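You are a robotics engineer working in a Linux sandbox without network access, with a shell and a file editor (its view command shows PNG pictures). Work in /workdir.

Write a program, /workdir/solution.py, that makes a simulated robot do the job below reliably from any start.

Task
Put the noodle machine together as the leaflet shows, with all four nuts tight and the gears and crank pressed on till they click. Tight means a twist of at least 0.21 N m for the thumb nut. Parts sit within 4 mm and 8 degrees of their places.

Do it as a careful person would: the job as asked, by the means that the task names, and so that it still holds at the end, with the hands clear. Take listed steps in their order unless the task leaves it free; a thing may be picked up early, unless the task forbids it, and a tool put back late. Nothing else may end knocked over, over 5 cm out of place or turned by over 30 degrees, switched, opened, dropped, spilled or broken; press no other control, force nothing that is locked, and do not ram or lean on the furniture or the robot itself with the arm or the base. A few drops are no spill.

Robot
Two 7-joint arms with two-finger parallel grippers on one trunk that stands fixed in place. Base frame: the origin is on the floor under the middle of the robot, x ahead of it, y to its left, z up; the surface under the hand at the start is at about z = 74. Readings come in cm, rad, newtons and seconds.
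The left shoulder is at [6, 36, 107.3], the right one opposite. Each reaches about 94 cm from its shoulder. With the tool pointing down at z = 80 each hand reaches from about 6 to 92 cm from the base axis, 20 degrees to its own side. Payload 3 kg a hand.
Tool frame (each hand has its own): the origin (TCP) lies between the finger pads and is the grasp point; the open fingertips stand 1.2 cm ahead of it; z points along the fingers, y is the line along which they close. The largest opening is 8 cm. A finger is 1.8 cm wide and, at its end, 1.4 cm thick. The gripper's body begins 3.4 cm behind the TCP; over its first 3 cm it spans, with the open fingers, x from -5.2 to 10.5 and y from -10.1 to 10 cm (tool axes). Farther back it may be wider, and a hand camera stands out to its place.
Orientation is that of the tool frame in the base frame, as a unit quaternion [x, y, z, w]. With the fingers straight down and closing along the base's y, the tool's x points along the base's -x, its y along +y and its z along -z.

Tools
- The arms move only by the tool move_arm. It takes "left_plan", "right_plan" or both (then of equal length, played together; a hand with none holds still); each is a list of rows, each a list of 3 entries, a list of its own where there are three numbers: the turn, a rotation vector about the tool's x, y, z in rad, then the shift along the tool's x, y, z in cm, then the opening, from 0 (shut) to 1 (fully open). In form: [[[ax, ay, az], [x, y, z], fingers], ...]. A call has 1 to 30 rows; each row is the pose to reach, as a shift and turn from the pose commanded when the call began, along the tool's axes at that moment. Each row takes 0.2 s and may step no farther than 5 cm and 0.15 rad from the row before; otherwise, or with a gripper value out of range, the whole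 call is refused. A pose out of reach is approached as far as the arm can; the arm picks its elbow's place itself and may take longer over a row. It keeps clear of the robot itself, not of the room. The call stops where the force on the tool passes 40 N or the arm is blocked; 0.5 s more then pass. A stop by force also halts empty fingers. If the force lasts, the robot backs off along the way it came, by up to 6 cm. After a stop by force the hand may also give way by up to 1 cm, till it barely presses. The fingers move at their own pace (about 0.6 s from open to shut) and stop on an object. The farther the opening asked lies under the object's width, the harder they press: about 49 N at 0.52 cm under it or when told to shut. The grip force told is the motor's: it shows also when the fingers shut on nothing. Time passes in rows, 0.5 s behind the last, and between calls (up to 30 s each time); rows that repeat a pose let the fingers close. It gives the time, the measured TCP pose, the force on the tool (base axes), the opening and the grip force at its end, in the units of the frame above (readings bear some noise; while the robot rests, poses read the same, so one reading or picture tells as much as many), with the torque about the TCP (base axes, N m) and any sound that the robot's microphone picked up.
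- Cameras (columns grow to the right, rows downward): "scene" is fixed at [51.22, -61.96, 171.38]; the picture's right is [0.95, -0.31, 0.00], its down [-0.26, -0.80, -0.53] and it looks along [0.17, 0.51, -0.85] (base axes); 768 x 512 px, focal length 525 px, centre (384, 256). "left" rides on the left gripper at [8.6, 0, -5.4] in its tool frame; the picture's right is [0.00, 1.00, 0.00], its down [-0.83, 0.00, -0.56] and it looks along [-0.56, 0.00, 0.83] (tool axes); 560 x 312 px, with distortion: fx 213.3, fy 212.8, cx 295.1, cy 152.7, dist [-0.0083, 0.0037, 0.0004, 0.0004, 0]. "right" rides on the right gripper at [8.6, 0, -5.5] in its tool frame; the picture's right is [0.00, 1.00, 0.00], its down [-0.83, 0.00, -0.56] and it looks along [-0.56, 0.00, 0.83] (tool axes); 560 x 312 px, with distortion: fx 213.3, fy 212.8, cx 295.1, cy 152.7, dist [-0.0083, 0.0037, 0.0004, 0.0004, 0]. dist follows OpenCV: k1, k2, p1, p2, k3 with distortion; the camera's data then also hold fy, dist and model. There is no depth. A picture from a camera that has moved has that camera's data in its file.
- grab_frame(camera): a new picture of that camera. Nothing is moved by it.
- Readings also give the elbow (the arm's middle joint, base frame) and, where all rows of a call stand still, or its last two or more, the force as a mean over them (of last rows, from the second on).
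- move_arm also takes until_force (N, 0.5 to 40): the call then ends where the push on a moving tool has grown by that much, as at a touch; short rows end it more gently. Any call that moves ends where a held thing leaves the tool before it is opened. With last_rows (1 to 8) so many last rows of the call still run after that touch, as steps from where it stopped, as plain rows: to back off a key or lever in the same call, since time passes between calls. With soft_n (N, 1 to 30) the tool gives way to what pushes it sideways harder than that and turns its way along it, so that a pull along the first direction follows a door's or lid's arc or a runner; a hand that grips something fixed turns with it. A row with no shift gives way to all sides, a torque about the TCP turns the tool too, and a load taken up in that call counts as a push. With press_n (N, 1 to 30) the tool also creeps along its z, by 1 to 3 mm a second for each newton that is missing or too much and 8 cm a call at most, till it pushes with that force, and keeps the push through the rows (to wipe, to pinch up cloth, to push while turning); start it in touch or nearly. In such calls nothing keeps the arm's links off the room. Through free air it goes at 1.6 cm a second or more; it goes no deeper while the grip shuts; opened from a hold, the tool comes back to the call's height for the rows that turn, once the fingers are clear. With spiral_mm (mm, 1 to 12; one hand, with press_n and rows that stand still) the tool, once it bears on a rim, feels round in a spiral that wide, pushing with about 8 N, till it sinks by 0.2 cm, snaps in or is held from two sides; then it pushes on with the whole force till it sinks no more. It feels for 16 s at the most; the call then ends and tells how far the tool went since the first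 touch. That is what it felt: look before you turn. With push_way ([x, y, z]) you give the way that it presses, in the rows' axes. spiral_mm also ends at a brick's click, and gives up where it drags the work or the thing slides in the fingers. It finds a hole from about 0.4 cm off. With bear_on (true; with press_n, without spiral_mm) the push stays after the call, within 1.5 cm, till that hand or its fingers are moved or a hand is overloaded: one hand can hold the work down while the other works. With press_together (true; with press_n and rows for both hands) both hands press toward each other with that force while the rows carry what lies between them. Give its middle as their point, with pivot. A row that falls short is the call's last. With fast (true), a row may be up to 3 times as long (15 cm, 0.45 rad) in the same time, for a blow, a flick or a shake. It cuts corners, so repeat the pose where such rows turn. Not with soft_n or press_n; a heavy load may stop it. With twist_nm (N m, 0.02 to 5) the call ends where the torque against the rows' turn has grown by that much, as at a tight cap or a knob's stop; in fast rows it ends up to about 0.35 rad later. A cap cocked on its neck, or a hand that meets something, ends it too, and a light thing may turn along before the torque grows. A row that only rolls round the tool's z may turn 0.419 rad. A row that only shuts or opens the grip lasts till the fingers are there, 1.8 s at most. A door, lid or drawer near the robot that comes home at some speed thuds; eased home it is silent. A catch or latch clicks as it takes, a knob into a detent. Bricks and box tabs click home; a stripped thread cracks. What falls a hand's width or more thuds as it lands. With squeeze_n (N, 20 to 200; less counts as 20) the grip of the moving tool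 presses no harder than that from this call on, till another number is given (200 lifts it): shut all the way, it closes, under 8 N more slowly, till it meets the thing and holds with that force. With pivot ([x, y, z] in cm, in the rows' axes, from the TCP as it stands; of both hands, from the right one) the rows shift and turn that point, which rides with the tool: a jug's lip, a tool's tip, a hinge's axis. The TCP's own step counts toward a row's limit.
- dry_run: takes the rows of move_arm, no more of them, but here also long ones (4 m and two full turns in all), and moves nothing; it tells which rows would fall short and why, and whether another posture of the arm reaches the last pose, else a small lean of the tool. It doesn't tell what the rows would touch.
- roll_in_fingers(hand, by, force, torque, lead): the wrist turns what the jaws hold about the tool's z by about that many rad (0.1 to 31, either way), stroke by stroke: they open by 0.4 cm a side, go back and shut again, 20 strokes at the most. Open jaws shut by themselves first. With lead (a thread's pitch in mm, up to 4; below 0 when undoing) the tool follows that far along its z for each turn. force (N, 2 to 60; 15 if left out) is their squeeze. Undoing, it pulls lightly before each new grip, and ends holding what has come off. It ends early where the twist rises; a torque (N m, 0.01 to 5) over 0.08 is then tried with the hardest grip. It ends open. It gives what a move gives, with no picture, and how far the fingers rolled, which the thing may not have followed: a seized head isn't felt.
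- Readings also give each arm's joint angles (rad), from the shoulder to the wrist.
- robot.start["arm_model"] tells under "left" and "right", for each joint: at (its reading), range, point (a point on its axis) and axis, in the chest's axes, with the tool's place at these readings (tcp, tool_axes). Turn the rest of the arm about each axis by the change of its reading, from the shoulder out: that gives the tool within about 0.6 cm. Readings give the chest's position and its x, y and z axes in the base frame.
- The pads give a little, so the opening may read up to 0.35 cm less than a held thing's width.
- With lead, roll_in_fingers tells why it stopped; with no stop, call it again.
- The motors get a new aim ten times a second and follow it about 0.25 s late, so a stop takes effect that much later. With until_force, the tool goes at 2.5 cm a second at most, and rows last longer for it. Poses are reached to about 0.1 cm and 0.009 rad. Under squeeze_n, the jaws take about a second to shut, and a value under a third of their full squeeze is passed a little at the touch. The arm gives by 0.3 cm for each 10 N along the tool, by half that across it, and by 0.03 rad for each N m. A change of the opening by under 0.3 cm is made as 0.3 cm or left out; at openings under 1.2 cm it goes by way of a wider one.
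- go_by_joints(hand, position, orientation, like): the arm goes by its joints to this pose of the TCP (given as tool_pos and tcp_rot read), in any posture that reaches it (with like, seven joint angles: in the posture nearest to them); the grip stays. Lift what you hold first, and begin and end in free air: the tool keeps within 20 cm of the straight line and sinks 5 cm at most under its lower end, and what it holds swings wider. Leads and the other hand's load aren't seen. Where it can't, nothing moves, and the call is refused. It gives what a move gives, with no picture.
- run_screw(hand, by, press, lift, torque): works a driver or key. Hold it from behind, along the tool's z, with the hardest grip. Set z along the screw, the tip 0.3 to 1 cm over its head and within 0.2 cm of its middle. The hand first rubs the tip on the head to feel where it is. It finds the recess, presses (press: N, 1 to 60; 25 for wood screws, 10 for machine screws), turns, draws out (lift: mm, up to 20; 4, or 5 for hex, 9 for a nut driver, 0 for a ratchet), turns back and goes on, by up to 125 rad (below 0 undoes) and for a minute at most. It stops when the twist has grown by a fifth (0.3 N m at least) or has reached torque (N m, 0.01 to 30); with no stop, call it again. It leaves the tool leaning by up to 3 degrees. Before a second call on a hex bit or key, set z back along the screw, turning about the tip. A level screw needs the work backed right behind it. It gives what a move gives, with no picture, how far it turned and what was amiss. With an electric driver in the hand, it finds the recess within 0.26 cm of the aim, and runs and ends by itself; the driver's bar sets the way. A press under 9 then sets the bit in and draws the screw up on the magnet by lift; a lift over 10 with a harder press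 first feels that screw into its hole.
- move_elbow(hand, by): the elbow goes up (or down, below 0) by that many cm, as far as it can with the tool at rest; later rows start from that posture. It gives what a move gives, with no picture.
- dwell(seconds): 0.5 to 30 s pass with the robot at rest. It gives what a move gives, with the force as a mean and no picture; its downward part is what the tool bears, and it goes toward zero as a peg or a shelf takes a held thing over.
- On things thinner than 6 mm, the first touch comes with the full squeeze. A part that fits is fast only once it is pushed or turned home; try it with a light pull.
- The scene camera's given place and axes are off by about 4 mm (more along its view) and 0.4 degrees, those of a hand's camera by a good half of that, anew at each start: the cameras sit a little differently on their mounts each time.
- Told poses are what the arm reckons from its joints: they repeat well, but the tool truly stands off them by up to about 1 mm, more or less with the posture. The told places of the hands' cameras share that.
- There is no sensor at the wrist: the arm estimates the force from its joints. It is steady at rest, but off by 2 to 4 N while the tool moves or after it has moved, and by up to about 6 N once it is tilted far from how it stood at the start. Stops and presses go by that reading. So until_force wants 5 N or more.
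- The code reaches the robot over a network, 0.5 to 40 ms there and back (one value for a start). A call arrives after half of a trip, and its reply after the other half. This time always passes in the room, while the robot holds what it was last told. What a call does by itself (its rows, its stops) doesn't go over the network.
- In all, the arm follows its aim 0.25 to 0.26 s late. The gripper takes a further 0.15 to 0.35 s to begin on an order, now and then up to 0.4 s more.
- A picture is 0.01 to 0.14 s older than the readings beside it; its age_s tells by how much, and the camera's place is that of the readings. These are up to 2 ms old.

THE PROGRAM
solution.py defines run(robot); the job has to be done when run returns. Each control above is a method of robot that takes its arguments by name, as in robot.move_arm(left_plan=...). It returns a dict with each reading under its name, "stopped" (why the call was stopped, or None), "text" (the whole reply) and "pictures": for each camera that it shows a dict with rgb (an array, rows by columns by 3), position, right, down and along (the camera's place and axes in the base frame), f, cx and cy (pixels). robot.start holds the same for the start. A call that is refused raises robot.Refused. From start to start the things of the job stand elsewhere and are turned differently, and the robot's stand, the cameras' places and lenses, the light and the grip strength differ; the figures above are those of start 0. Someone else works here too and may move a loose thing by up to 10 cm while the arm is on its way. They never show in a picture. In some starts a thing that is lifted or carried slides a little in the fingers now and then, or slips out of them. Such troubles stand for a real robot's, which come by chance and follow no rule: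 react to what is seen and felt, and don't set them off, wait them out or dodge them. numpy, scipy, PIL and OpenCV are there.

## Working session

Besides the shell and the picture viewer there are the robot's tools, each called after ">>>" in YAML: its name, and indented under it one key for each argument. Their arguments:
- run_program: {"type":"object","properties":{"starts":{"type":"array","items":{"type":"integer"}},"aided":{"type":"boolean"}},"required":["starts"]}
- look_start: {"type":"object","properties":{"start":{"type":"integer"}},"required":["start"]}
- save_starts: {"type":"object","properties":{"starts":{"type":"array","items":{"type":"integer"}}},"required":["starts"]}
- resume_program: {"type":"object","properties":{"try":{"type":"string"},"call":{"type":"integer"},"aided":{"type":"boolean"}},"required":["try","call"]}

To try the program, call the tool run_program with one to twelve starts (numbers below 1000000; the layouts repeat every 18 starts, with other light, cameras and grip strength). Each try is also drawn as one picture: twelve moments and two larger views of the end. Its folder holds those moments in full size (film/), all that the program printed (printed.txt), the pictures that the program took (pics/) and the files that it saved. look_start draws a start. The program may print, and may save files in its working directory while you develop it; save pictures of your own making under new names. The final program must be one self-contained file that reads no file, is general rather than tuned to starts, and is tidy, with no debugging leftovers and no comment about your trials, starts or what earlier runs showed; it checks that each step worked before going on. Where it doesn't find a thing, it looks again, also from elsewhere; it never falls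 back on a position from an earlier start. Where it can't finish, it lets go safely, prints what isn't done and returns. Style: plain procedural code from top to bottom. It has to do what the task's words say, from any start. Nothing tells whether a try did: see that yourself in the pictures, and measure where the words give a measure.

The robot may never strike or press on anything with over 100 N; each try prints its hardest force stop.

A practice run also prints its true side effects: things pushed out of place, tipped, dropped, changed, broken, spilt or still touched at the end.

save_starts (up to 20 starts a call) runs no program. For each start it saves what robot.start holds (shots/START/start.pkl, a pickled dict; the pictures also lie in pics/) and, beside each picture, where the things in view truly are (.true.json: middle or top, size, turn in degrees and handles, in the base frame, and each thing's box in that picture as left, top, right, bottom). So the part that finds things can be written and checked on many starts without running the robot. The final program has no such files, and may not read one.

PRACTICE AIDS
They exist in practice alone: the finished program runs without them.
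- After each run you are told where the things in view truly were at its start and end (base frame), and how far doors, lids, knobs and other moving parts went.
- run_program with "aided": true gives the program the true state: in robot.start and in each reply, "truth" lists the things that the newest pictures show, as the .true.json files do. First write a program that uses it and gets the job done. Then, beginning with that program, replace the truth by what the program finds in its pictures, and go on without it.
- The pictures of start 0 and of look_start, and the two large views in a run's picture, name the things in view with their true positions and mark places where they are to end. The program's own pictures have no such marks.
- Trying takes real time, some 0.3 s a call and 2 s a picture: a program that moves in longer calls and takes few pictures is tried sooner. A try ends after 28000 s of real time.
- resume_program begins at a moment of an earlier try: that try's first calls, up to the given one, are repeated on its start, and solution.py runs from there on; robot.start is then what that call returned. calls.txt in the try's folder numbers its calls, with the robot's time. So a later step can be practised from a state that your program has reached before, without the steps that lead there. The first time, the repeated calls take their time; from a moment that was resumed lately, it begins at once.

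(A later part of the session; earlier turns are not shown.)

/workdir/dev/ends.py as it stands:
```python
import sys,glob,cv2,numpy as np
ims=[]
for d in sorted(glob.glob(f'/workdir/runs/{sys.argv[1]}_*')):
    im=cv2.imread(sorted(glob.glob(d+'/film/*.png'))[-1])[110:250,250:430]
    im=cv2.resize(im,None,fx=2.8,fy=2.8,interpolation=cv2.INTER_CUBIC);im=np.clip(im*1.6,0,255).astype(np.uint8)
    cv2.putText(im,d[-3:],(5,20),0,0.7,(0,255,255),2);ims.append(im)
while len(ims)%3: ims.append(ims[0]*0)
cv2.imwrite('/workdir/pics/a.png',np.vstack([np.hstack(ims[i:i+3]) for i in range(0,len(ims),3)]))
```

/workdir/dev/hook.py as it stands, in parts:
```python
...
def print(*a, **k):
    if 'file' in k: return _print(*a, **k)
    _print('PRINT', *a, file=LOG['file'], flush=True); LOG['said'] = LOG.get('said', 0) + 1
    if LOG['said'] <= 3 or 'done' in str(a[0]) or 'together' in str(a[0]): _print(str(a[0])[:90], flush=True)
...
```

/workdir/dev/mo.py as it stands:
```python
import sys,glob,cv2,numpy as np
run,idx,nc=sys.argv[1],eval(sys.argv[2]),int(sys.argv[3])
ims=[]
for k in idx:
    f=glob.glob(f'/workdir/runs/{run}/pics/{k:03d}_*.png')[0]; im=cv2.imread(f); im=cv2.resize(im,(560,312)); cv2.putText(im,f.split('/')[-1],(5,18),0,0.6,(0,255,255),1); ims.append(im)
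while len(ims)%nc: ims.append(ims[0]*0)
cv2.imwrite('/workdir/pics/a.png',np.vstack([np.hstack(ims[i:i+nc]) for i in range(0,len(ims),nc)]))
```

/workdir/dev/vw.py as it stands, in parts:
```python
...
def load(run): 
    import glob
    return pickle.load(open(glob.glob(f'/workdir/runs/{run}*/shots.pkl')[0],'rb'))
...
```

```bash
cd /workdir/dev; sed -n 1,313p src/30_vision.py
```

```text
# ------------------------------------------------------------------ pictures

# Colours, balanced on the white fingers: log(red / green), log(green / blue), and how far off.
COLOURS = {'grey': (0, 0, 0.2), 'black': (0, -0.04, 0.22), 'gold': (0.29, 0.85, 0.27),
           'green': (-0.42, 0.25, 0.32), 'red': (1.1, 0.2, 0.55)}


def sample(image, uv):
    flat = np.reshape(uv, (-1, 2)).astype(np.float32)
    padded = np.vstack([flat, np.zeros((1024 - len(flat) % 1024, 2), np.float32)])
    values = cv2.remap(image, padded.reshape(-1, 1024, 2), None, cv2.INTER_LINEAR)
    return values.reshape(len(padded), -1)[:len(flat)].reshape(uv.shape[:-1] + image.shape[2:])


def project(picture, points):
    """Pixels of points given in the camera's axes, and whether they lie in the picture."""
    depth = np.maximum(points[:, 2], 0.5)
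    x, y = points[:, 0] / depth, points[:, 1] / depth
    k1, k2, p1, p2 = picture['dist'][:4]
    r2 = np.minimum(x * x + y * y, 4)
    k = 1 + k1 * r2 + k2 * r2 * r2
    uv = np.c_[x * k + 2 * p1 * x * y + p2 * (r2 + 2 * x * x),
               y * k + 2 * p2 * x * y + p1 * (r2 + 2 * y * y)] * picture['focal'] + picture['centre']
    size = np.array(picture['image'].shape[1::-1])
    return uv, (depth > 3) & (uv > 4).all(1) & (uv < size - 5).all(1)


def camera(picture):
    return picture['tool'] @ picture['lens']['mount']


def make_picture(shot, position, opening, lens):
    """The camera's axes are told more finely than the tool's, so they give the tool's turn.
    The lens holds the camera's mount and its white, which its first picture sets."""
    axes = Rotation.from_matrix(np.c_[shot['right'], shot['down'], shot['along']]).as_matrix()
    picture = dict(tool=pose(position, axes @ LENS[:3, :3].T), lens=lens, opening=opening,
                   image=shot['rgb'].astype(np.float32), dist=shot['dist'],
                   focal=0.9965 * np.array([shot['f'], shot['fy']]),
                   centre=np.array([shot['cx'], shot['cy']]) - 0.5)
    if 'white' not in lens:
        spots = [(0.9, side * (opening / 2 + 1.5 + 0.1 * k), -1.2 - 0.2 * k)
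                 for side in SIDES for k in range(5)]
        uv, _ = project(picture, apply(inverse(lens['mount']), spots))
        lens['white'] = np.median(sample(cv2.blur(picture['image'], (3, 3)), uv), 0)
    picture['image'] *= 170 / lens['white']
    return picture


def colour_map(picture, colour):
    """From 0 to 1, how much each pixel has that colour."""
    if colour not in picture:
        level = np.log((cv2.GaussianBlur(picture['image'], (0, 0), 0.7) + 4) / 174)
        u, v, reach = COLOURS[colour]
        off = np.hypot(level[..., 0] - level[..., 1] - u, level[..., 1] - level[..., 2] - v)
        share = np.clip(2.5 - 2.5 * off / reach, 0, 1)
        dark = np.clip(-4 * (level.max(2) + 1), 0, 1)
        picture[colour] = share * {'black': dark, 'grey': 1 - dark}.get(colour, 1)
    return picture[colour]


# ------------------------------------------------------------------ fitting models to edges

def find_steps(image, uv, tangents, reach):
    """Across each edge sample: the offset in pixels of the likeliest colour step, and its height."""
    normals = tangents[:, ::-1] * [-1, 1]
    across = np.arange(-reach - 1.5, reach + 1.6, 0.5)
    grid = (uv[:, None, None] + across[:, None, None] * normals[:, None, None]
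            + np.array([[-1.2], [0], [1.2]]) * tangents[:, None, None])
    cut = sample(image, grid).mean(2)
    step = np.linalg.norm(cut[:, 4:] + cut[:, 3:-1] - cut[:, 1:-3] - cut[:, :-4], axis=2) / 2
    before, peak, after, across = step[:, :-2], step[:, 1:-1], step[:, 2:], across[3:-3]
    peak = np.where((peak >= before) & (peak >= after), peak, 0)
    best = np.arange(len(uv)), (np.sqrt(peak) * np.exp(-0.8 * (across / reach) ** 2)).argmax(1)
    bend = np.minimum(before[best] - 2 * peak[best] + after[best], -1e-3)
    offsets = across[best[1]] + np.clip(0.25 * (before[best] - after[best]) / bend, -0.25, 0.25)
    return normals, offsets, peak[best]


def match(picture, model, T, reach, blockers):
    """Compare the visible edges of a model at T with a picture. For each sample: its point, the
    gradient of its pixel across the edge, the offset seen there and a weight."""
    eye = camera(picture)
    edges = moved_edges(T, outline(model, apply(inverse(T), eye[:3, 3])))
    seen = moved_edges(inverse(eye), edges)
    uv, visible = project(picture, seen[:, :3])
    tangents = (project(picture, seen[:, :3] + 0.01 * seen[:, 3:])[0] - uv) * 100
    visible &= np.linalg.norm(tangents, axis=1) > 2
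    if 'solids' in model:
        blockers = np.vstack([moved(picture['tool'], fingers(picture['opening'])), *blockers])
        for solids, grow in ((moved(T, model['solids']), -0.03), (blockers, 0.06)):
            visible[visible] = ~hidden(solids, eye[:3, 3], edges[visible, :3], grow)
    if not visible.any():
        return np.zeros((0, 8))
    seen = seen[visible, :3]
    normals, offsets, heights = find_steps(picture['image'], uv[visible], unit(tangents[visible]), reach)
    gradients = np.c_[normals, -(normals * seen[:, :2]).sum(1) / seen[:, 2]] / seen[:, 2:]
    return np.c_[edges[visible, :3], picture['focal'][0] * gradients @ eye[:3, :3].T,
                 offsets, np.clip((heights - 5) / 15, 0, 1)]


def leverage(matches, axes):
    """How the matched edges move in the picture as the model is nudged in the given axes."""
    gradients = matches[:, 3:6] @ axes[:3, :3]
    return np.c_[gradients, np.cross(apply(inverse(axes), matches[:, :3]), gradients)]


def solve(levers, matches, reach, total, spread):
    """One robust least squares step; the total so far is held to zero within its spread."""
    stiffness, step = 1 / np.square(spread), 0 * total
    offsets, weights = matches[:, 6], matches[:, 7]
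    for _ in range(5):
        trust = weights / (1 + ((offsets - levers @ step) / (0.3 * reach)) ** 2)
        step = np.linalg.solve(levers.T @ (levers * trust[:, None]) + np.diag(stiffness),
                               levers.T @ (trust * offsets) - stiffness * total)
    return step


def support(matches):
    """The share of the edge samples that the pictures bear out."""
    return np.mean(matches[:, 7] * np.exp(-(matches[:, 6] / 1.1) ** 2)) if len(matches) else 0.0


def fit(model, T, pictures, spread, blockers=(), axes=None, reaches=(6, 4, 3, 2, 2)):
    """Refine the pose of a model. The spread tells how far it may be off along and about the
    axes. Returns the pose and the share of its visible edges that the pictures bear out."""
    axes = pose(T[:3, 3]) if axes is None else axes
    start, total = inverse(axes) @ T, np.zeros(6)
    spread = np.r_[spread[:3], np.radians(spread[3:])] / 3
    for reach in reaches:
        matches = np.vstack([match(picture, model, T, reach, blockers) for picture in pictures])
        if len(matches) < 15:
            return T, 0.0
        total += solve(leverage(matches, axes @ nudge(total)), matches, reach, total, spread)
        T = axes @ nudge(total) @ start
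    return T, support(matches)


# ------------------------------------------------------------------ searching

CELL = 0.4


def plan_view(model, rest):
    """Points on the coloured top of a resting model, and points just beside it."""
    low, high = np.percentile(apply(rest, model['skin']), (0, 100), axis=0)
    axes = [np.arange(a, b, 0.3) for a, b in zip(low - (1.2, 1.2, 0), high + (1.3, 1.3, 0.1))]
    points = lattice(*axes).reshape(-1, len(axes[2]), 3)
    gaps = distance(moved(rest, model['solids']), points.reshape(-1, 3)).reshape(len(points), -1)
    nearest = gaps <= np.maximum(gaps.min(1, keepdims=True) + 0.01, 0)
    tops = points[np.arange(len(points)), (nearest * points[..., 2]).argmax(1)]
    on_top = tops[distance(moved(rest, model['coloured']), tops) <= 0]
    beside = tops[(gaps.min(1) > 0.45) & (gaps.min(1) < 0.9)]
    return [p[np.linspace(0, len(p) - 1, 70).astype(int)] for p in (on_top, beside)]


def free_of(picture, solids):
    """1 where the solids leave the picture free."""
    free = np.ones(picture['image'].shape[:2], np.float32)
    for solid in solids:
        uv, _ = project(picture, apply(inverse(camera(picture)), skin(solid[None], 1)))
        cv2.fillConvexPoly(free, cv2.convexHull(uv.astype(np.int32)), 0)
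    return cv2.erode(free, np.ones((5, 5)))


def colour_share(pictures, colour, points, least=1, blockers=()):
    """For each point, the mean share of a colour in the pictures that show it; where fewer than
    the least number do, the missing ones count as without it."""
    total, views = np.zeros(len(points)), np.full(len(points), 0.05)
    for picture in pictures:
        if 'open' not in picture:
            picture['open'] = free_of(picture, moved(picture['tool'], fingers(picture['opening'])))
        uv, visible = project(picture, apply(inverse(camera(picture)), points))
        visible &= sample(picture['open'], uv) > 0.9
        for solid in (solid for solids in blockers for solid in solids):
            visible[visible] = ~hidden(solid[None], camera(picture)[:3, 3], points[visible], 0.1)
        total += visible * sample(colour_map(picture, colour), uv)
        views += visible
    return total / np.maximum(views, least)


def guesses(model, rests, pictures, area, table, blockers, count, alike=180, background=()):
    """The likeliest resting poses of a model in an area (x0, y0, x1, y1), going by colour alone.
    What has that colour in the pictures of the background too does not count. Two guesses at
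    one place are turned against each other by more than the angle alike."""
    margin = int(np.abs(model['skin']).max() / CELL) + 8
    size = np.ceil(np.subtract(area[2:], area[:2]) / CELL).astype(int)
    corner = np.array([area[0] - CELL * margin, area[1] - CELL * margin, table])
    counts = (*(size + 2 * margin), 17)
    cells = corner + CELL * lattice(*map(np.arange, counts))
    volume = colour_share(pictures, model['colour'], cells) - colour_share(background, model['colour'], cells)
    volume = np.maximum(volume, 0).reshape(counts).astype(np.float32)
    poses, scores = [], []
    for rest in rests:
        on_top, beside = plan_view(model, rest)
        repeats = len(model['turns']) if abs(rest[2, 2]) > 0.99 else 1
        for yaw in np.arange(0, 360 / repeats, 180 / margin if repeats < 3 else 360):
            score = np.zeros(size, np.float32)
            for points, weight in ((on_top, 1), (beside, -0.7)):
                for i, j, k in np.round(apply(spin('z', yaw), points) / CELL + (margin, margin, 0)).astype(int):
                    score += weight / len(points) * volume[i:i + size[0], j:j + size[1], min(k, 16)]
            poses.append(spin('z', yaw) @ rest)
            scores.append(score)
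    scores, turns, found = np.array(scores), np.array(poses)[:, :3, :3], []
    blockers = np.vstack(blockers)
    while len(found) < count and scores.max() > 0.25:
        which, i, j = np.unravel_index(scores.argmax(), scores.shape)
        T = shift(area[0] + CELL * i, area[1] + CELL * j, table) @ poses[which]
        points = apply(T, model['skin'][::len(model['skin']) // 30])
        if any(hidden(blockers, camera(picture)[:3, 3], points, 0.3).mean() < 0.5 for picture in pictures):
            found.append((T, scores[which, i, j]))
        like = (turns * turns[which]).sum((1, 2)) > 0.999 + 2 * np.cos(np.radians(alike))
        scores[like, max(i - 5, 0):i + 6, max(j - 5, 0):j + 6] = 0
    return found


def best_place(pictures, colour, points, weights, around, reach, step, yaws):
    """The place and yaw near a pose where the weighted points gather most of a colour."""
    offsets, found = np.arange(-reach, reach + 0.1, step), []
    places = around[:3, 3] + lattice(offsets, offsets, [0])
    for yaw in yaws:
        turned = spin('z', yaw) @ pose(rotation=around[:3, :3])
        shares = colour_share(pictures, colour, (places[:, None] + apply(turned, points)).reshape(-1, 3))
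        scores = shares.reshape(len(places), -1) @ weights
        found.append((scores.max(), pose(places[scores.argmax()]) @ turned))
    return max(found, key=lambda entry: entry[0])[1]


def guess_frame(pictures, around):
    """Where the frame roughly stands: first by its green patch, then by the rim of that patch."""
    inside = lattice(np.arange(-10, 15, 3), np.arange(-9, 10, 3), [0.5])
    outside = np.vstack([lattice(np.arange(-10, 15, 3), span(11), [0]),
                         lattice(span(14.5, 1.7), np.arange(-9, 10, 3), [0])])
    weights = np.r_[np.full(len(inside), 1 / len(inside)), np.full(len(outside), -1 / len(outside))]
    T = best_place(pictures, 'green', np.vstack([inside, outside]), weights, around,
                   24, 1.5, np.arange(-30, 31, 7.5))
    for picture in pictures:
        green = cv2.GaussianBlur(colour_map(picture, 'green'), (0, 0), 1.5)
        picture['rim'] = np.hypot(*np.gradient(green))
    edges = FRAME['edges'][::4, :3]
    for reach, step, yaws in ((4, 0.5, np.arange(-12, 13, 3)), (0.6, 0.15, np.arange(-3, 4))):
        T = best_place(pictures, 'rim', edges, np.ones(len(edges)), T, reach, step, yaws)
    return T


def calibrate(pictures, frame):
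    """Fit a camera's mount to the edges of its own fingers and, together with the pose of the
    frame, to the edges of the frame. Returns that pose and how well the pictures bear it out."""
    lens, total = pictures[0]['lens'], np.zeros(12)
    spread = np.r_[0.25, 0.25, 0.25, np.radians([0.26] * 3), 1, 1, 0.3, 0.001, 0.001, 0.05]
    still = dict(pictures[0], image=np.mean([picture['image'] for picture in pictures], 0))
    for reach in (4, 3, 3, 2, 2, 1.5, 1.5):
        T = frame @ nudge(total[6:])
        matches = [match(still, FINGERS, still['tool'], reach, ()) * ([1] * 7 + [3])]
        levers = [np.c_[-leverage(matches[0], camera(still)), np.zeros((len(matches[0]), 6))]]
        for picture in pictures:
            matches.append(match(picture, FRAME, T, reach, ()))
            levers.append(np.c_[-leverage(matches[-1], camera(picture)), leverage(matches[-1], T)])
        step = solve(np.vstack(levers), np.vstack(matches), reach, total, spread)
        lens['mount'], total = lens['mount'] @ nudge(step[:6]), total + step
    return frame @ nudge(total[6:]), support(np.vstack(matches[1:]))


def find_mount(pictures):
    """A first estimate of a camera's mount, from its fingers in the mean of its pictures."""
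    still = dict(pictures[0], image=np.mean([picture['image'] for picture in pictures], 0))
    fits = [fit(FINGERS, still['tool'] @ pose(offset), [still], (1, 1, 1, 0.3, 0.3, 0.3),
                axes=camera(still)) for offset in lattice(*[(-0.3, 0, 0.3)] * 3)]
    return inverse(max(fits, key=lambda entry: entry[1])[0]) @ camera(still)


def has_roller_ends(model, T, pictures):
    """From 0 to 1, whether a roller's body and axle end where the model's do."""
    low, high = model['skin'][:, 2].min(), model['skin'][:, 2].max()
    heights = (low + 0.6, high - 0.6, low - 0.9, high + 1.0)
    grey = colour_share(pictures, 'grey', apply(T, [(0, 0, z) for z in heights]))
    crest = apply(T, [(0, 0, z) for z in (-6.1, -5.7, -5.3, 5.3, 5.7, 6.1)]) + 0.9 * model['solids'][0, 12] * UP
    body = colour_share(pictures, model['colour'], crest).reshape(2, 3).mean(1)
    return min(1, 0.3 + grey[:2].min()) * (1 - 0.7 * grey[2:].max()) * min(1, 0.4 + body.min())


def fit_about(model, T, pictures, spread, blockers, offsets, axes=None):
    """Fit a model; if the pictures bear that out poorly, also try from poses round about."""
    best = fit(model, T, pictures, spread, blockers, axes)
    axes = pose(T[:3, 3]) if axes is None else axes
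    for offset in offsets if best[1] < 0.66 else ():
        other = fit(model, axes @ offset @ inverse(axes) @ T, pictures, spread, blockers, axes)
        if other[1] > best[1] + 0.03:
            best = other
    return best


AROUND = [spin('z', angle) @ shift(0.7) @ spin('z', -angle) for angle in range(0, 360, 60)]


RESTING = (1.5, 1.5, 0.06, 0.5, 0.5, 20)      # how far a guess at a part may be off
LEANING = (1.5, 1.5, 1.0, 12, 12, 20)         # and how far if it may lean on something


def sightings(kind, pictures, area, table, blockers, count):
    """Poses at which parts of a kind seem to be laid out in an area, each with its merit."""
    model, found = MODELS[kind], []
    likely = guesses(model, model['rests'][:1], pictures, area, table, blockers, 2 * count + 3)
    for T, score in likely:
        offsets = AROUND if score > 0.88 * likely[:count][-1][1] else ()
        T, merit = fit_about(model, T, pictures, RESTING, blockers, offsets)
        found.append((merit, kind, T))
        if 'roller' in kind:
            flips = [T @ shift(z=along) @ spin('y', 180) for along in (0, model['skin'][:, 2].max() - 8.68)]
            fits = [(T, merit)] + [fit(model, flip, pictures, RESTING, blockers) for flip in flips]
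            found[-1:] = [(merit * has_roller_ends(model, T, pictures), kind, T) for T, merit in fits]
    return found
```

>>> run_program:
  starts: [142,143,144,145,146,147]

```text
start 142: the program ran to its end; ended at 2009 s after 564 calls; force stops 0; side effects: none; picture: runs/041_start142/film.png
truly, at the start (base frame, cm): grooved roller middle [57.4, 23.8, 76.6], turned 1.0 degrees; grooved roller middle [64.2, 23.9, 76.6], turned 1.0 degrees; smooth roller middle [71.0, 24.1, 77.0], turned 1.0 degrees; long drive roller middle [77.8, 23.2, 77.0], turned 1.0 degrees; short keeper middle [57.1, -17.8, 75.9], turned -98.0 degrees; short keeper middle [57.2, -29.1, 75.9], turned -90.0 degrees; long keeper middle [57.6, -23.0, 75.9], turned -82.0 degrees; long keeper middle [58.4, -35.5, 75.9], turned -105.0 degrees; top strap middle [86.9, 20.1, 75.6], turned -89.0 degrees; top strap middle [91.5, 20.2, 75.6], turned -89.0 degrees; feed chute middle [89.6, -29.4, 75.2], turned -98.0 degrees; thumb nut middle [67.6, -20.4, 74.8], turned -109.0 degrees; thumb nut middle [72.2, -28.4, 74.8], turned -96.0 degrees; thumb nut middle [66.6, -36.9, 74.8], turned -92.0 degrees; thumb nut middle [57.3, -43.1, 74.8], turned -67.0 degrees; small gear middle [80.5, -25.1, 75.1], turned -122.0 degrees
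truly, at the end (base frame, cm): grooved roller middle [63.0, -3.8, 81.5], turned 0.0 degrees; grooved roller middle [66.7, -4.0, 81.5], turned -180.0 degrees; smooth roller middle [71.2, -3.8, 81.5], turned 0.0 degrees; long drive roller middle [75.8, -4.9, 81.5], turned 0.0 degrees; short keeper middle [64.8, -10.5, 84.0], turned 90.0 degrees; short keeper middle [64.8, 4.5, 84.0], turned -90.0 degrees; long keeper middle [73.5, -10.5, 84.0], turned -90.0 degrees; long keeper middle [73.5, 4.5, 84.0], turned -90.0 degrees; top strap middle [69.5, -10.6, 86.3], turned 0.0 degrees; top strap middle [69.5, 4.4, 86.3], turned 0.0 degrees; feed chute middle [82.2, -3.0, 85.2], turned -90.0 degrees; thumb nut middle [60.3, 4.5, 87.5], turned -97.0 degrees; thumb nut middle [78.9, -10.5, 87.5], turned -42.0 degrees; thumb nut middle [78.9, 4.5, 87.5], turned -36.0 degrees; thumb nut middle [60.3, -10.5, 87.5], turned -24.0 degrees; small gear middle [66.7, -12.6, 81.5], turned -180.0 degrees
long keeper: the fingers did not close on it as they should
the noodle machine is put together

start 143: the program ran to its end; ended at 2501 s after 789 calls; force stops 0; side effects: none; picture: runs/041_start143/film.png
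truly, at the start (base frame, cm): grooved roller middle [58.8, 31.7, 76.6], turned -4.0 degrees; grooved roller middle [65.6, 31.2, 76.6], turned -4.0 degrees; smooth roller middle [72.4, 30.7, 77.0], turned -4.0 degrees; long drive roller middle [79.1, 29.1, 77.0], turned -4.0 degrees; short keeper middle [56.9, -16.9, 75.9], turned -112.0 degrees; short keeper middle [56.7, -32.5, 75.9], turned -80.0 degrees; long keeper middle [57.3, -23.3, 75.9], turned -80.0 degrees; long keeper middle [59.0, -37.2, 75.9], turned -97.0 degrees; top strap middle [87.5, 28.7, 75.6], turned -88.0 degrees; top strap middle [92.1, 28.9, 75.6], turned -88.0 degrees; feed chute middle [88.0, -29.0, 75.2], turned -94.0 degrees; thumb nut middle [64.4, -20.5, 74.8], turned -79.0 degrees; thumb nut middle [69.4, -27.1, 74.8], turned -106.0 degrees; thumb nut middle [71.4, -35.9, 74.8], turned -106.0 degrees; thumb nut middle [67.4, -42.6, 74.8], turned -77.0 degrees; small gear middle [74.2, -19.3, 75.1], turned -105.0 degrees
truly, at the end (base frame, cm): grooved roller middle [63.0, -3.8, 81.5], turned 0.0 degrees; grooved roller middle [66.7, -4.1, 81.5], turned -180.0 degrees; smooth roller middle [71.2, -3.8, 81.5], turned 0.0 degrees; long drive roller middle [75.8, -4.9, 81.5], turned 0.0 degrees; short keeper middle [64.8, -10.5, 84.0], turned 90.0 degrees; short keeper middle [64.8, 4.5, 84.0], turned -90.0 degrees; long keeper middle [73.5, 4.5, 84.0], turned -90.0 degrees; long keeper middle [73.5, -10.5, 84.0], turned -90.0 degrees; top strap middle [69.6, -10.6, 86.3], turned 0.0 degrees; top strap middle [69.6, 4.4, 86.3], turned 0.0 degrees; feed chute middle [82.2, -3.0, 85.2], turned -90.0 degrees; thumb nut middle [60.3, 4.5, 87.5], turned -68.0 degrees; thumb nut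 middle [60.3, -10.5, 87.5], turned -94.0 degrees; thumb nut middle [78.9, 4.5, 87.5], turned -48.0 degrees; thumb nut middle [78.9, -10.5, 87.5], turned -22.0 degrees; small gear middle [63.0, -12.4, 81.5], turned 0.0 degrees
grooved roller: stopped in row 9 (left hand): the held thing left the tool; the commanded pose is now the measured one
small gear: stopped in row 5 (right hand): the held thing left the tool; the commanded pose is now the measured one
small gear: stopped in row 20 (right hand): the held thing left the tool; the commanded pose is now the measured one
small gear: stopped in row 6 (right hand): the held thing left the tool; the commanded pose is now the measured one
crank: stopped in row 6 (right hand): the held thing left the tool; the commanded pose is now the measured one
chute: stopped in row 9 (right hand): the held thing left the tool; the commanded pose is now the measured one
chute: stopped in row 9 (right hand): the held thing left the tool; the commanded pose is now the measured one
the noodle machine is put together

start 144: the program ran to its end; ended at 2363 s after 751 calls; force stops 0; side effects: none; picture: runs/041_start144/film.png
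truly, at the start (base frame, cm): grooved roller middle [58.1, 27.9, 76.6], turned 4.0 degrees; grooved roller middle [64.9, 28.4, 76.6], turned 4.0 degrees; smooth roller middle [71.7, 28.8, 77.0], turned 4.0 degrees; long drive roller middle [78.5, 28.2, 77.0], turned 4.0 degrees; short keeper middle [60.7, -18.1, 75.9], turned -78.0 degrees; short keeper middle [59.4, -30.1, 75.9], turned -90.0 degrees; long keeper middle [57.0, -26.0, 75.9], turned -85.0 degrees; long keeper middle [57.2, -34.3, 75.9], turned -94.0 degrees; top strap middle [87.5, 22.1, 75.6], turned -92.0 degrees; top strap middle [92.1, 21.9, 75.6], turned -92.0 degrees; feed chute middle [89.8, -28.1, 75.2], turned -67.0 degrees; thumb nut middle [67.6, -17.4, 74.8], turned -80.0 degrees; thumb nut middle [72.5, -30.6, 74.8], turned -93.0 degrees; thumb nut middle [68.3, -25.8, 74.8], turned -107.0 degrees; thumb nut middle [72.0, -43.1, 74.8], turned -83.0 degrees; small gear middle [74.2, -24.8, 75.1], turned -98.0 degrees
truly, at the end (base frame, cm): grooved roller middle [63.0, -3.8, 81.5], turned 180.0 degrees; grooved roller middle [66.7, -3.8, 81.5], turned 180.0 degrees; smooth roller middle [71.2, -3.8, 81.5], turned 180.0 degrees; long drive roller middle [75.8, -4.9, 81.5], turned 0.0 degrees; short keeper middle [64.8, -10.5, 84.0], turned -90.0 degrees; short keeper middle [64.8, 4.5, 84.0], turned -90.0 degrees; long keeper middle [73.5, 4.5, 84.0], turned -90.0 degrees; long keeper middle [73.5, -10.5, 84.0], turned -90.0 degrees; top strap middle [69.5, -10.6, 86.3], turned 0.0 degrees; top strap middle [69.6, 4.4, 86.3], turned 0.0 degrees; feed chute middle [82.2, -3.1, 85.2], turned -90.0 degrees; thumb nut middle [60.3, -10.5, 87.5], turned -114.0 degrees; thumb nut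 middle [78.9, 4.5, 87.5], turned -40.0 degrees; thumb nut middle [78.9, -10.5, 87.5], turned -29.0 degrees; small gear middle [66.7, -12.4, 81.5], turned 180.0 degrees; small gear middle [63.0, -12.4, 81.5], turned 180.0 degrees
short keeper: the arm fell short
while making good: the arm fell short
while making good: the arm fell short
short keeper: the arm fell short
while making good: the arm fell short
while making good: the arm fell short
short keeper: the arm fell short
while making good: the arm fell short
while making good: the arm fell short
short keeper: the arm fell short
while making good: the arm fell short
while making good: the arm fell short
short keeper: the arm fell short
while making good: the arm fell short
while making good: the arm fell short
short keeper: the arm fell short
while making good: the arm fell short
while making good: the arm fell short
short keeper: the arm fell short
while making good: the arm fell short
while making good: the arm fell short
short keeper: the arm fell short
while making good: the arm fell short
while making good: the arm fell short
the noodle machine is put together

start 145: the program ran to its end; ended at 2111 s after 614 calls; force stops 0; side effects: none; picture: runs/041_start145/film.png
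truly, at the start (base frame, cm): grooved roller middle [59.3, 20.4, 76.6], turned 3.0 degrees; grooved roller middle [66.1, 20.7, 76.6], turned 3.0 degrees; smooth roller middle [72.9, 21.1, 77.0], turned 3.0 degrees; long drive roller middle [79.8, 20.3, 77.0], turned 3.0 degrees; short keeper middle [60.2, -17.8, 75.9], turned -106.0 degrees; short keeper middle [58.5, -30.9, 75.9], turned -103.0 degrees; long keeper middle [58.5, -25.4, 75.9], turned -82.0 degrees; long keeper middle [60.7, -37.4, 75.9], turned -99.0 degrees; top strap middle [87.1, 25.7, 75.6], turned -89.0 degrees; top strap middle [91.7, 25.8, 75.6], turned -89.0 degrees; feed chute middle [85.6, -27.5, 75.2], turned -121.0 degrees; thumb nut middle [66.7, -17.3, 74.8], turned -93.0 degrees; thumb nut middle [67.1, -24.9, 74.8], turned -81.0 degrees; thumb nut middle [67.7, -33.4, 74.8], turned -75.0 degrees; thumb nut middle [67.2, -39.7, 74.8], turned -97.0 degrees; small gear middle [73.4, -19.1, 75.1], turned -105.0 degrees
truly, at the end (base frame, cm): grooved roller middle [63.0, -3.8, 81.5], turned 0.0 degrees; grooved roller middle [66.7, -4.1, 81.5], turned -180.0 degrees; smooth roller middle [71.2, -3.8, 81.5], turned -180.0 degrees; long drive roller middle [75.8, -4.9, 81.5], turned 0.0 degrees; short keeper middle [64.8, -10.5, 84.0], turned 90.0 degrees; short keeper middle [64.9, 4.5, 84.0], turned -90.0 degrees; long keeper middle [73.5, 4.5, 84.0], turned -90.0 degrees; long keeper middle [73.5, -10.5, 84.0], turned -90.0 degrees; top strap middle [69.6, -10.5, 86.3], turned 0.0 degrees; top strap middle [69.5, 4.4, 86.3], turned 0.0 degrees; feed chute middle [82.2, -3.1, 85.2], turned -90.0 degrees; thumb nut middle [60.3, -10.5, 87.5], turned -137.0 degrees; thumb nut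 middle [60.3, 4.5, 87.5], turned -68.0 degrees; thumb nut middle [78.9, 4.5, 87.5], turned -28.0 degrees; thumb nut middle [78.9, -10.5, 87.5], turned -13.0 degrees; small gear middle [63.0, -12.4, 81.5], turned 0.0 degrees
short keeper: the fingers met something on their way in
nut: stopped in row 6 (right hand): the held thing left the tool; the commanded pose is now the measured one
the noodle machine is put together

start 146: the program ran to its end; ended at 2067 s after 599 calls; force stops 0; side effects: none; picture: runs/041_start146/film.png
truly, at the start (base frame, cm): grooved roller middle [58.9, 24.5, 76.6], turned 5.0 degrees; grooved roller middle [65.6, 25.2, 76.6], turned 5.0 degrees; smooth roller middle [72.4, 25.8, 77.0], turned 5.0 degrees; long drive roller middle [79.3, 25.3, 77.0], turned 5.0 degrees; short keeper middle [57.6, -17.2, 75.9], turned -60.0 degrees; short keeper middle [60.8, -30.7, 75.9], turned -93.0 degrees; long keeper middle [60.5, -25.4, 75.9], turned -103.0 degrees; long keeper middle [59.7, -35.7, 75.9], turned -81.0 degrees; top strap middle [87.4, 20.4, 75.6], turned -94.0 degrees; top strap middle [92.0, 20.1, 75.6], turned -94.0 degrees; feed chute middle [86.8, -20.3, 75.2], turned -64.0 degrees; thumb nut middle [65.7, -18.2, 74.8], turned -93.0 degrees; thumb nut middle [73.9, -26.2, 74.8], turned -90.0 degrees; thumb nut middle [69.1, -29.5, 74.8], turned -75.0 degrees; thumb nut middle [68.1, -43.1, 74.8], turned -99.0 degrees; small gear middle [73.7, -19.3, 75.1], turned -70.0 degrees
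truly, at the end (base frame, cm): grooved roller middle [63.0, -3.8, 81.5], turned 180.0 degrees; grooved roller middle [66.7, -4.1, 81.5], turned -180.0 degrees; smooth roller middle [71.2, -3.8, 81.5], turned 0.0 degrees; long drive roller middle [75.8, -4.9, 81.5], turned 0.0 degrees; short keeper middle [64.8, -10.5, 84.0], turned -89.0 degrees; short keeper middle [64.8, 4.5, 84.0], turned -90.0 degrees; long keeper middle [73.5, -10.5, 84.0], turned -90.0 degrees; long keeper middle [73.5, 4.5, 84.0], turned -90.0 degrees; top strap middle [69.6, -10.6, 86.3], turned 0.0 degrees; top strap middle [69.6, 4.4, 86.3], turned 0.0 degrees; feed chute middle [82.2, -3.0, 85.2], turned -90.0 degrees; thumb nut middle [60.3, -10.5, 87.5], turned -111.0 degrees; thumb nut middle [78.9, -10.5, 87.5], turned 1.0 degrees; thumb nut middle [78.9, 4.5, 87.5], turned -27.0 degrees; thumb nut middle [60.3, 4.5, 87.5], turned -59.0 degrees; small gear middle [63.0, -12.4, 81.5], turned 0.0 degrees
strap: it is not where it was
nut: the fingers did not close on it as they should
the noodle machine is put together

start 147: the program ran to its end; ended at 1942 s after 554 calls; force stops 0; side effects: none; picture: runs/041_start147/film.png
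truly, at the start (base frame, cm): grooved roller middle [58.5, 28.3, 76.6], turned -14.0 degrees; grooved roller middle [65.1, 26.6, 76.6], turned -14.0 degrees; smooth roller middle [71.7, 24.9, 77.0], turned -14.0 degrees; long drive roller middle [78.0, 22.2, 77.0], turned -14.0 degrees; short keeper middle [58.9, -17.1, 75.9], turned -85.0 degrees; short keeper middle [61.2, -30.1, 75.9], turned -71.0 degrees; long keeper middle [57.5, -22.4, 75.9], turned -84.0 degrees; long keeper middle [60.2, -36.7, 75.9], turned -108.0 degrees; top strap middle [88.4, 17.3, 75.6], turned -77.0 degrees; top strap middle [92.9, 18.3, 75.6], turned -77.0 degrees; feed chute middle [90.8, -21.6, 75.2], turned -79.0 degrees; thumb nut middle [65.5, -20.2, 74.8], turned -122.0 degrees; thumb nut middle [75.2, -25.0, 74.8], turned -60.0 degrees; thumb nut middle [69.6, -37.4, 74.8], turned -86.0 degrees; thumb nut middle [70.3, -43.1, 74.8], turned -69.0 degrees; small gear middle [81.1, -17.4, 75.1], turned -112.0 degrees
truly, at the end (base frame, cm): grooved roller middle [62.9, -3.8, 81.5], turned 0.0 degrees; grooved roller middle [66.7, -3.8, 81.5], turned -180.0 degrees; smooth roller middle [71.2, -3.8, 81.5], turned 180.0 degrees; long drive roller middle [75.8, -4.9, 81.5], turned 0.0 degrees; short keeper middle [64.8, -10.5, 84.0], turned 90.0 degrees; short keeper middle [64.8, 4.5, 84.0], turned -90.0 degrees; long keeper middle [73.5, -10.5, 84.0], turned -90.0 degrees; long keeper middle [73.5, 4.5, 84.0], turned -90.0 degrees; top strap middle [69.7, -10.4, 86.3], turned 0.0 degrees; top strap middle [69.7, 4.4, 86.3], turned 0.0 degrees; feed chute middle [82.2, -3.0, 85.2], turned -90.0 degrees; thumb nut middle [60.3, 4.5, 87.5], turned -108.0 degrees; thumb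 nut middle [78.9, -10.5, 87.5], turned -21.0 degrees; thumb nut middle [78.9, 4.5, 87.5], turned -31.0 degrees; thumb nut middle [60.3, -10.5, 87.5], turned -30.0 degrees; small gear middle [66.7, -12.4, 81.5], turned 0.0 degrees
the noodle machine is put together
```

```bash
cd /workdir; python3 dev/ends.py 041; cp pics/a.png pics/b.png;  ls runs/041_start144/pics/*.png | xargs -n1 basename | tr '\n' ' ' | sed 's/.png//g; s/_right/r/g; s/_left/l/g'; echo; sed -n 120,330p runs/041_start144/calls.txt | awk '{printf "%s:%s%s ", $1,$2, ($4=="move_arm"?"":"-" substr($4,1,4))}'
```

```text
000l 000r 000_scene 004r 006r 008r 011r 013r 016r 018r 021r 025r 030l 033l 035l 038l 040l 043l 045l 048l 052l 056l 059l 061l 064l 068l 077l 084l 087l 095l 103l 105l 114l 121l 123l 131l 138l 141l 143l 145l 147l 154r 162r 169r 171r 179r 187r 190r 205r 212r 226r 234r 248r 256r 270r 277r 291r 298r 312r 320r 333r 341r 355r 362r 364r 371r 378r 385r 392r 394r 401r 409r 414l 421l 428l 431l 437l 445l 451l 456r 463r 473l 480l 499l 504r 511r 527r 530r 538r 555r 558r 564r 572r 578r 595r 686r 693r 710r 717r 732r 740r 753r 760r 774r 781r 791r 797r 805r 812r 818r 
120:244.3 121:245.8 122:247.7-go_b 123:253.0 124:253.9 125:254.0-grab 126:256.8 127:259.5 128:261.0 129:262.7 130:264.8 131:269.5 132:269.5-grab 133:270.7 134:274.0 135:276.1 136:277.9 137:279.6 138:279.6-grab 139:283.7 140:283.8-grab 141:286.5 142:289.2 143:290.7 144:292.4 145:294.9 146:299.3 147:299.3-grab 148:300.5 149:302.1 150:305.5 151:307.1 152:308.8 153:310.5 154:310.5-grab 155:315.6 156:319.9 157:319.9-grab 158:322.8 159:325.5 160:327.0 161:328.7 162:331.5 163:334.1 164:335.2 165:336.5 166:337.6 167:338.8 168:339.9 169:343.2 170:343.2-grab 171:344.5 172:347.9 173:349.4 174:351.1 175:352.6 176:354.4 177:354.5-grab 178:357.2 179:359.9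 180:361.4 181:363.1 182:365.9 183:368.5 184:369.6 185:370.9 186:372.0 187:373.2 188:374.3 189:377.6 190:377.6-grab 191:378.9 192:382.2 193:383.8 194:385.5 195:387.2 196:389.0 197:389.1-grab 198:392.0 199:394.7 200:396.2 201:397.9 202:400.7 203:403.3 204:404.4 205:405.7 206:406.8 207:408.0 208:409.1 209:412.4 210:412.4-grab 211:413.7 212:416.9 213:418.2 214:419.9 215:421.4 216:423.3 217:423.3-grab 218:426.0 219:428.7 220:430.2 221:431.9 222:434.7 223:437.4 224:438.5 225:439.7 226:440.8 227:442.1 228:443.2 229:446.2 230:446.2-grab 231:447.5 232:450.8 233:452.4 234:454.1 235:455.6 236:457.4 237:457.4-grab 238:460.1 239:462.9 240:464.4 241:466.1 242:468.8 243:471.5 244:472.6 245:473.8 246:474.9 247:476.1 248:477.3 249:480.3 250:480.3-grab 251:481.6 252:485.0 253:486.5 254:488.2 255:489.9 256:491.6 257:491.6-grab 258:494.3 259:497.0 260:498.5 261:500.2 262:502.8 263:505.5 264:506.6 265:507.8 266:508.9 267:510.2 268:511.3 269:514.5 270:514.5-grab 271:515.9 272:519.3 273:520.8 274:522.5 275:524.2 276:526.3 277:526.3-grab 278:529.1 279:531.8 280:533.3 281:535.0 282:537.6 283:540.1 284:541.2 285:542.4 286:543.6 287:544.8 288:545.9 289:548.9 290:548.9-grab 291:550.3 292:553.3 293:554.8 294:556.5 295:558.2 296:560.1 297:560.1-grab 298:562.8 299:565.5 300:567.1 301:568.8 302:571.4 303:573.8 304:574.9 305:576.1 306:577.3 307:578.5 308:579.6 309:582.6 310:582.6-grab 311:584.0 312:587.3 313:589.0 314:590.7 315:592.4 316:594.3 317:594.3-grab 318:603.5 319:603.5-grab 320:606.2 321:608.9 322:610.9 323:612.6 324:615.2 325:615.2-grab 326:616.5 327:619.8 328:621.1 329:622.9 330:624.6 
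```

View /workdir/pics/b.png

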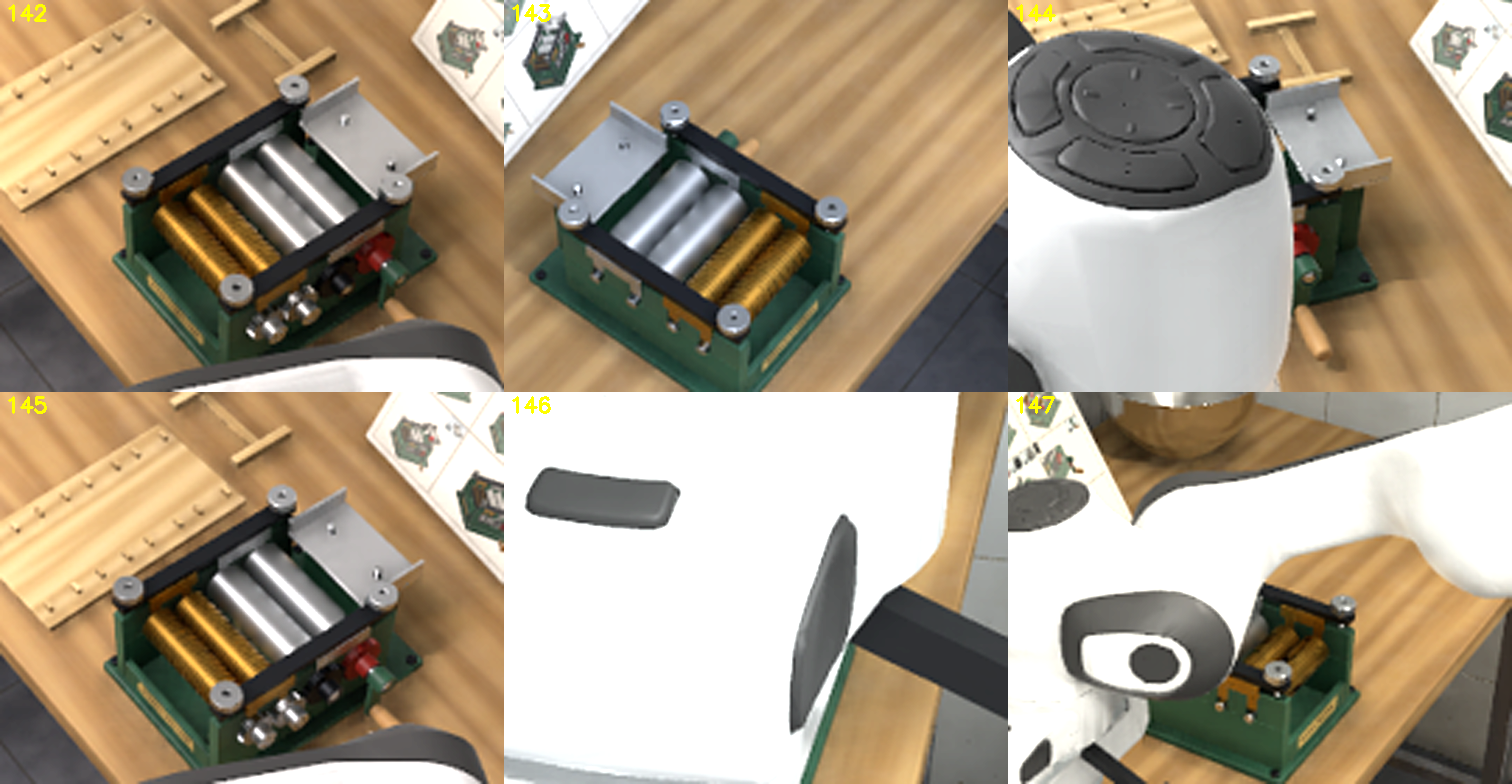

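```bash
cd /workdir; python3 - <<'E'
import glob,json,cv2,numpy as np
rows=[]
for s in (143,144,146,147):
    fs=sorted(glob.glob(f'runs/041_start{s}/pics/*_right.png'))
    side=[f for f in fs if json.load(open(f[:-3]+'json'))['along'][1]>0.55 and -25<json.load(open(f[:-3]+'json'))['position'][1]<-15 and 72<json.load(open(f[:-3]+'json'))['position'][0]<82]
    ims=[cv2.imread(f) for f in (side[-1],fs[-1])];cv2.putText(ims[0],str(s)+' '+side[-1][-13:],(5,20),0,0.7,(0,255,255),2)
    rows.append(np.hstack(ims))
cv2.imwrite('pics/b.png',np.clip(np.vstack(rows)*1.3,0,255).astype(np.uint8))
for k in (171,179,187,190,205,212,226,341,355,362,364,371,378):
    c=json.load(open(glob.glob(f'runs/041_start144/pics/{k:03d}_*.json')[0]));print(k,np.round(c['position'],1),np.round(c['along'],2),np.round(c['right'],2))
E
python3 dev/mo.py 041_start144 "[171,179,187,190,205,212,362,364,371]" 3
```

```text
171 [ 48.5 -26.7  89.6] [ 0.56  0.05 -0.83] [-0.08  1.    0.  ]
179 [64.9  4.4 94.8] [ 0.57  0.   -0.82] [0. 1. 0.]
187 [64.9  4.6 97.8] [ 0.56 -0.01 -0.83] [ 0.01  1.   -0.  ]
190 [ 60.5 -18.1  92.6] [-0.07 -0.02 -1.  ] [ 0.2  -0.98  0.  ]
205 [ 63.8 -17.3  90.4] [-0.07 -0.02 -1.  ] [ 0.19 -0.98  0.  ]
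212 [ 60.5 -18.1  92.5] [-0.08 -0.02 -1.  ] [ 0.2  -0.98  0.01]
226 [ 64.  -17.4  90.4] [-0.07 -0.02 -1.  ] [ 0.2  -0.98  0.  ]
341 [ 61.  -18.   92.5] [-0.08 -0.02 -1.  ] [ 0.17 -0.98  0.  ]
355 [ 64.5 -17.6  90.4] [-0.07 -0.01 -1.  ] [ 0.17 -0.99  0.  ]
362 [ 61.1 -18.1  92.5] [-0.07 -0.01 -1.  ] [ 0.17 -0.99  0.  ]
364 [ 63.  -28.6  87.7] [-0.12  0.69 -0.71] [-0.99 -0.16  0.01]
371 [ 70.5 -30.7  84.9] [-0.49  0.5  -0.72] [-0.71 -0.7  -0.  ]
378 [ 57.9 -30.   89.6] [ 0.4   0.4  -0.83] [-0.7   0.71 -0.  ]
```

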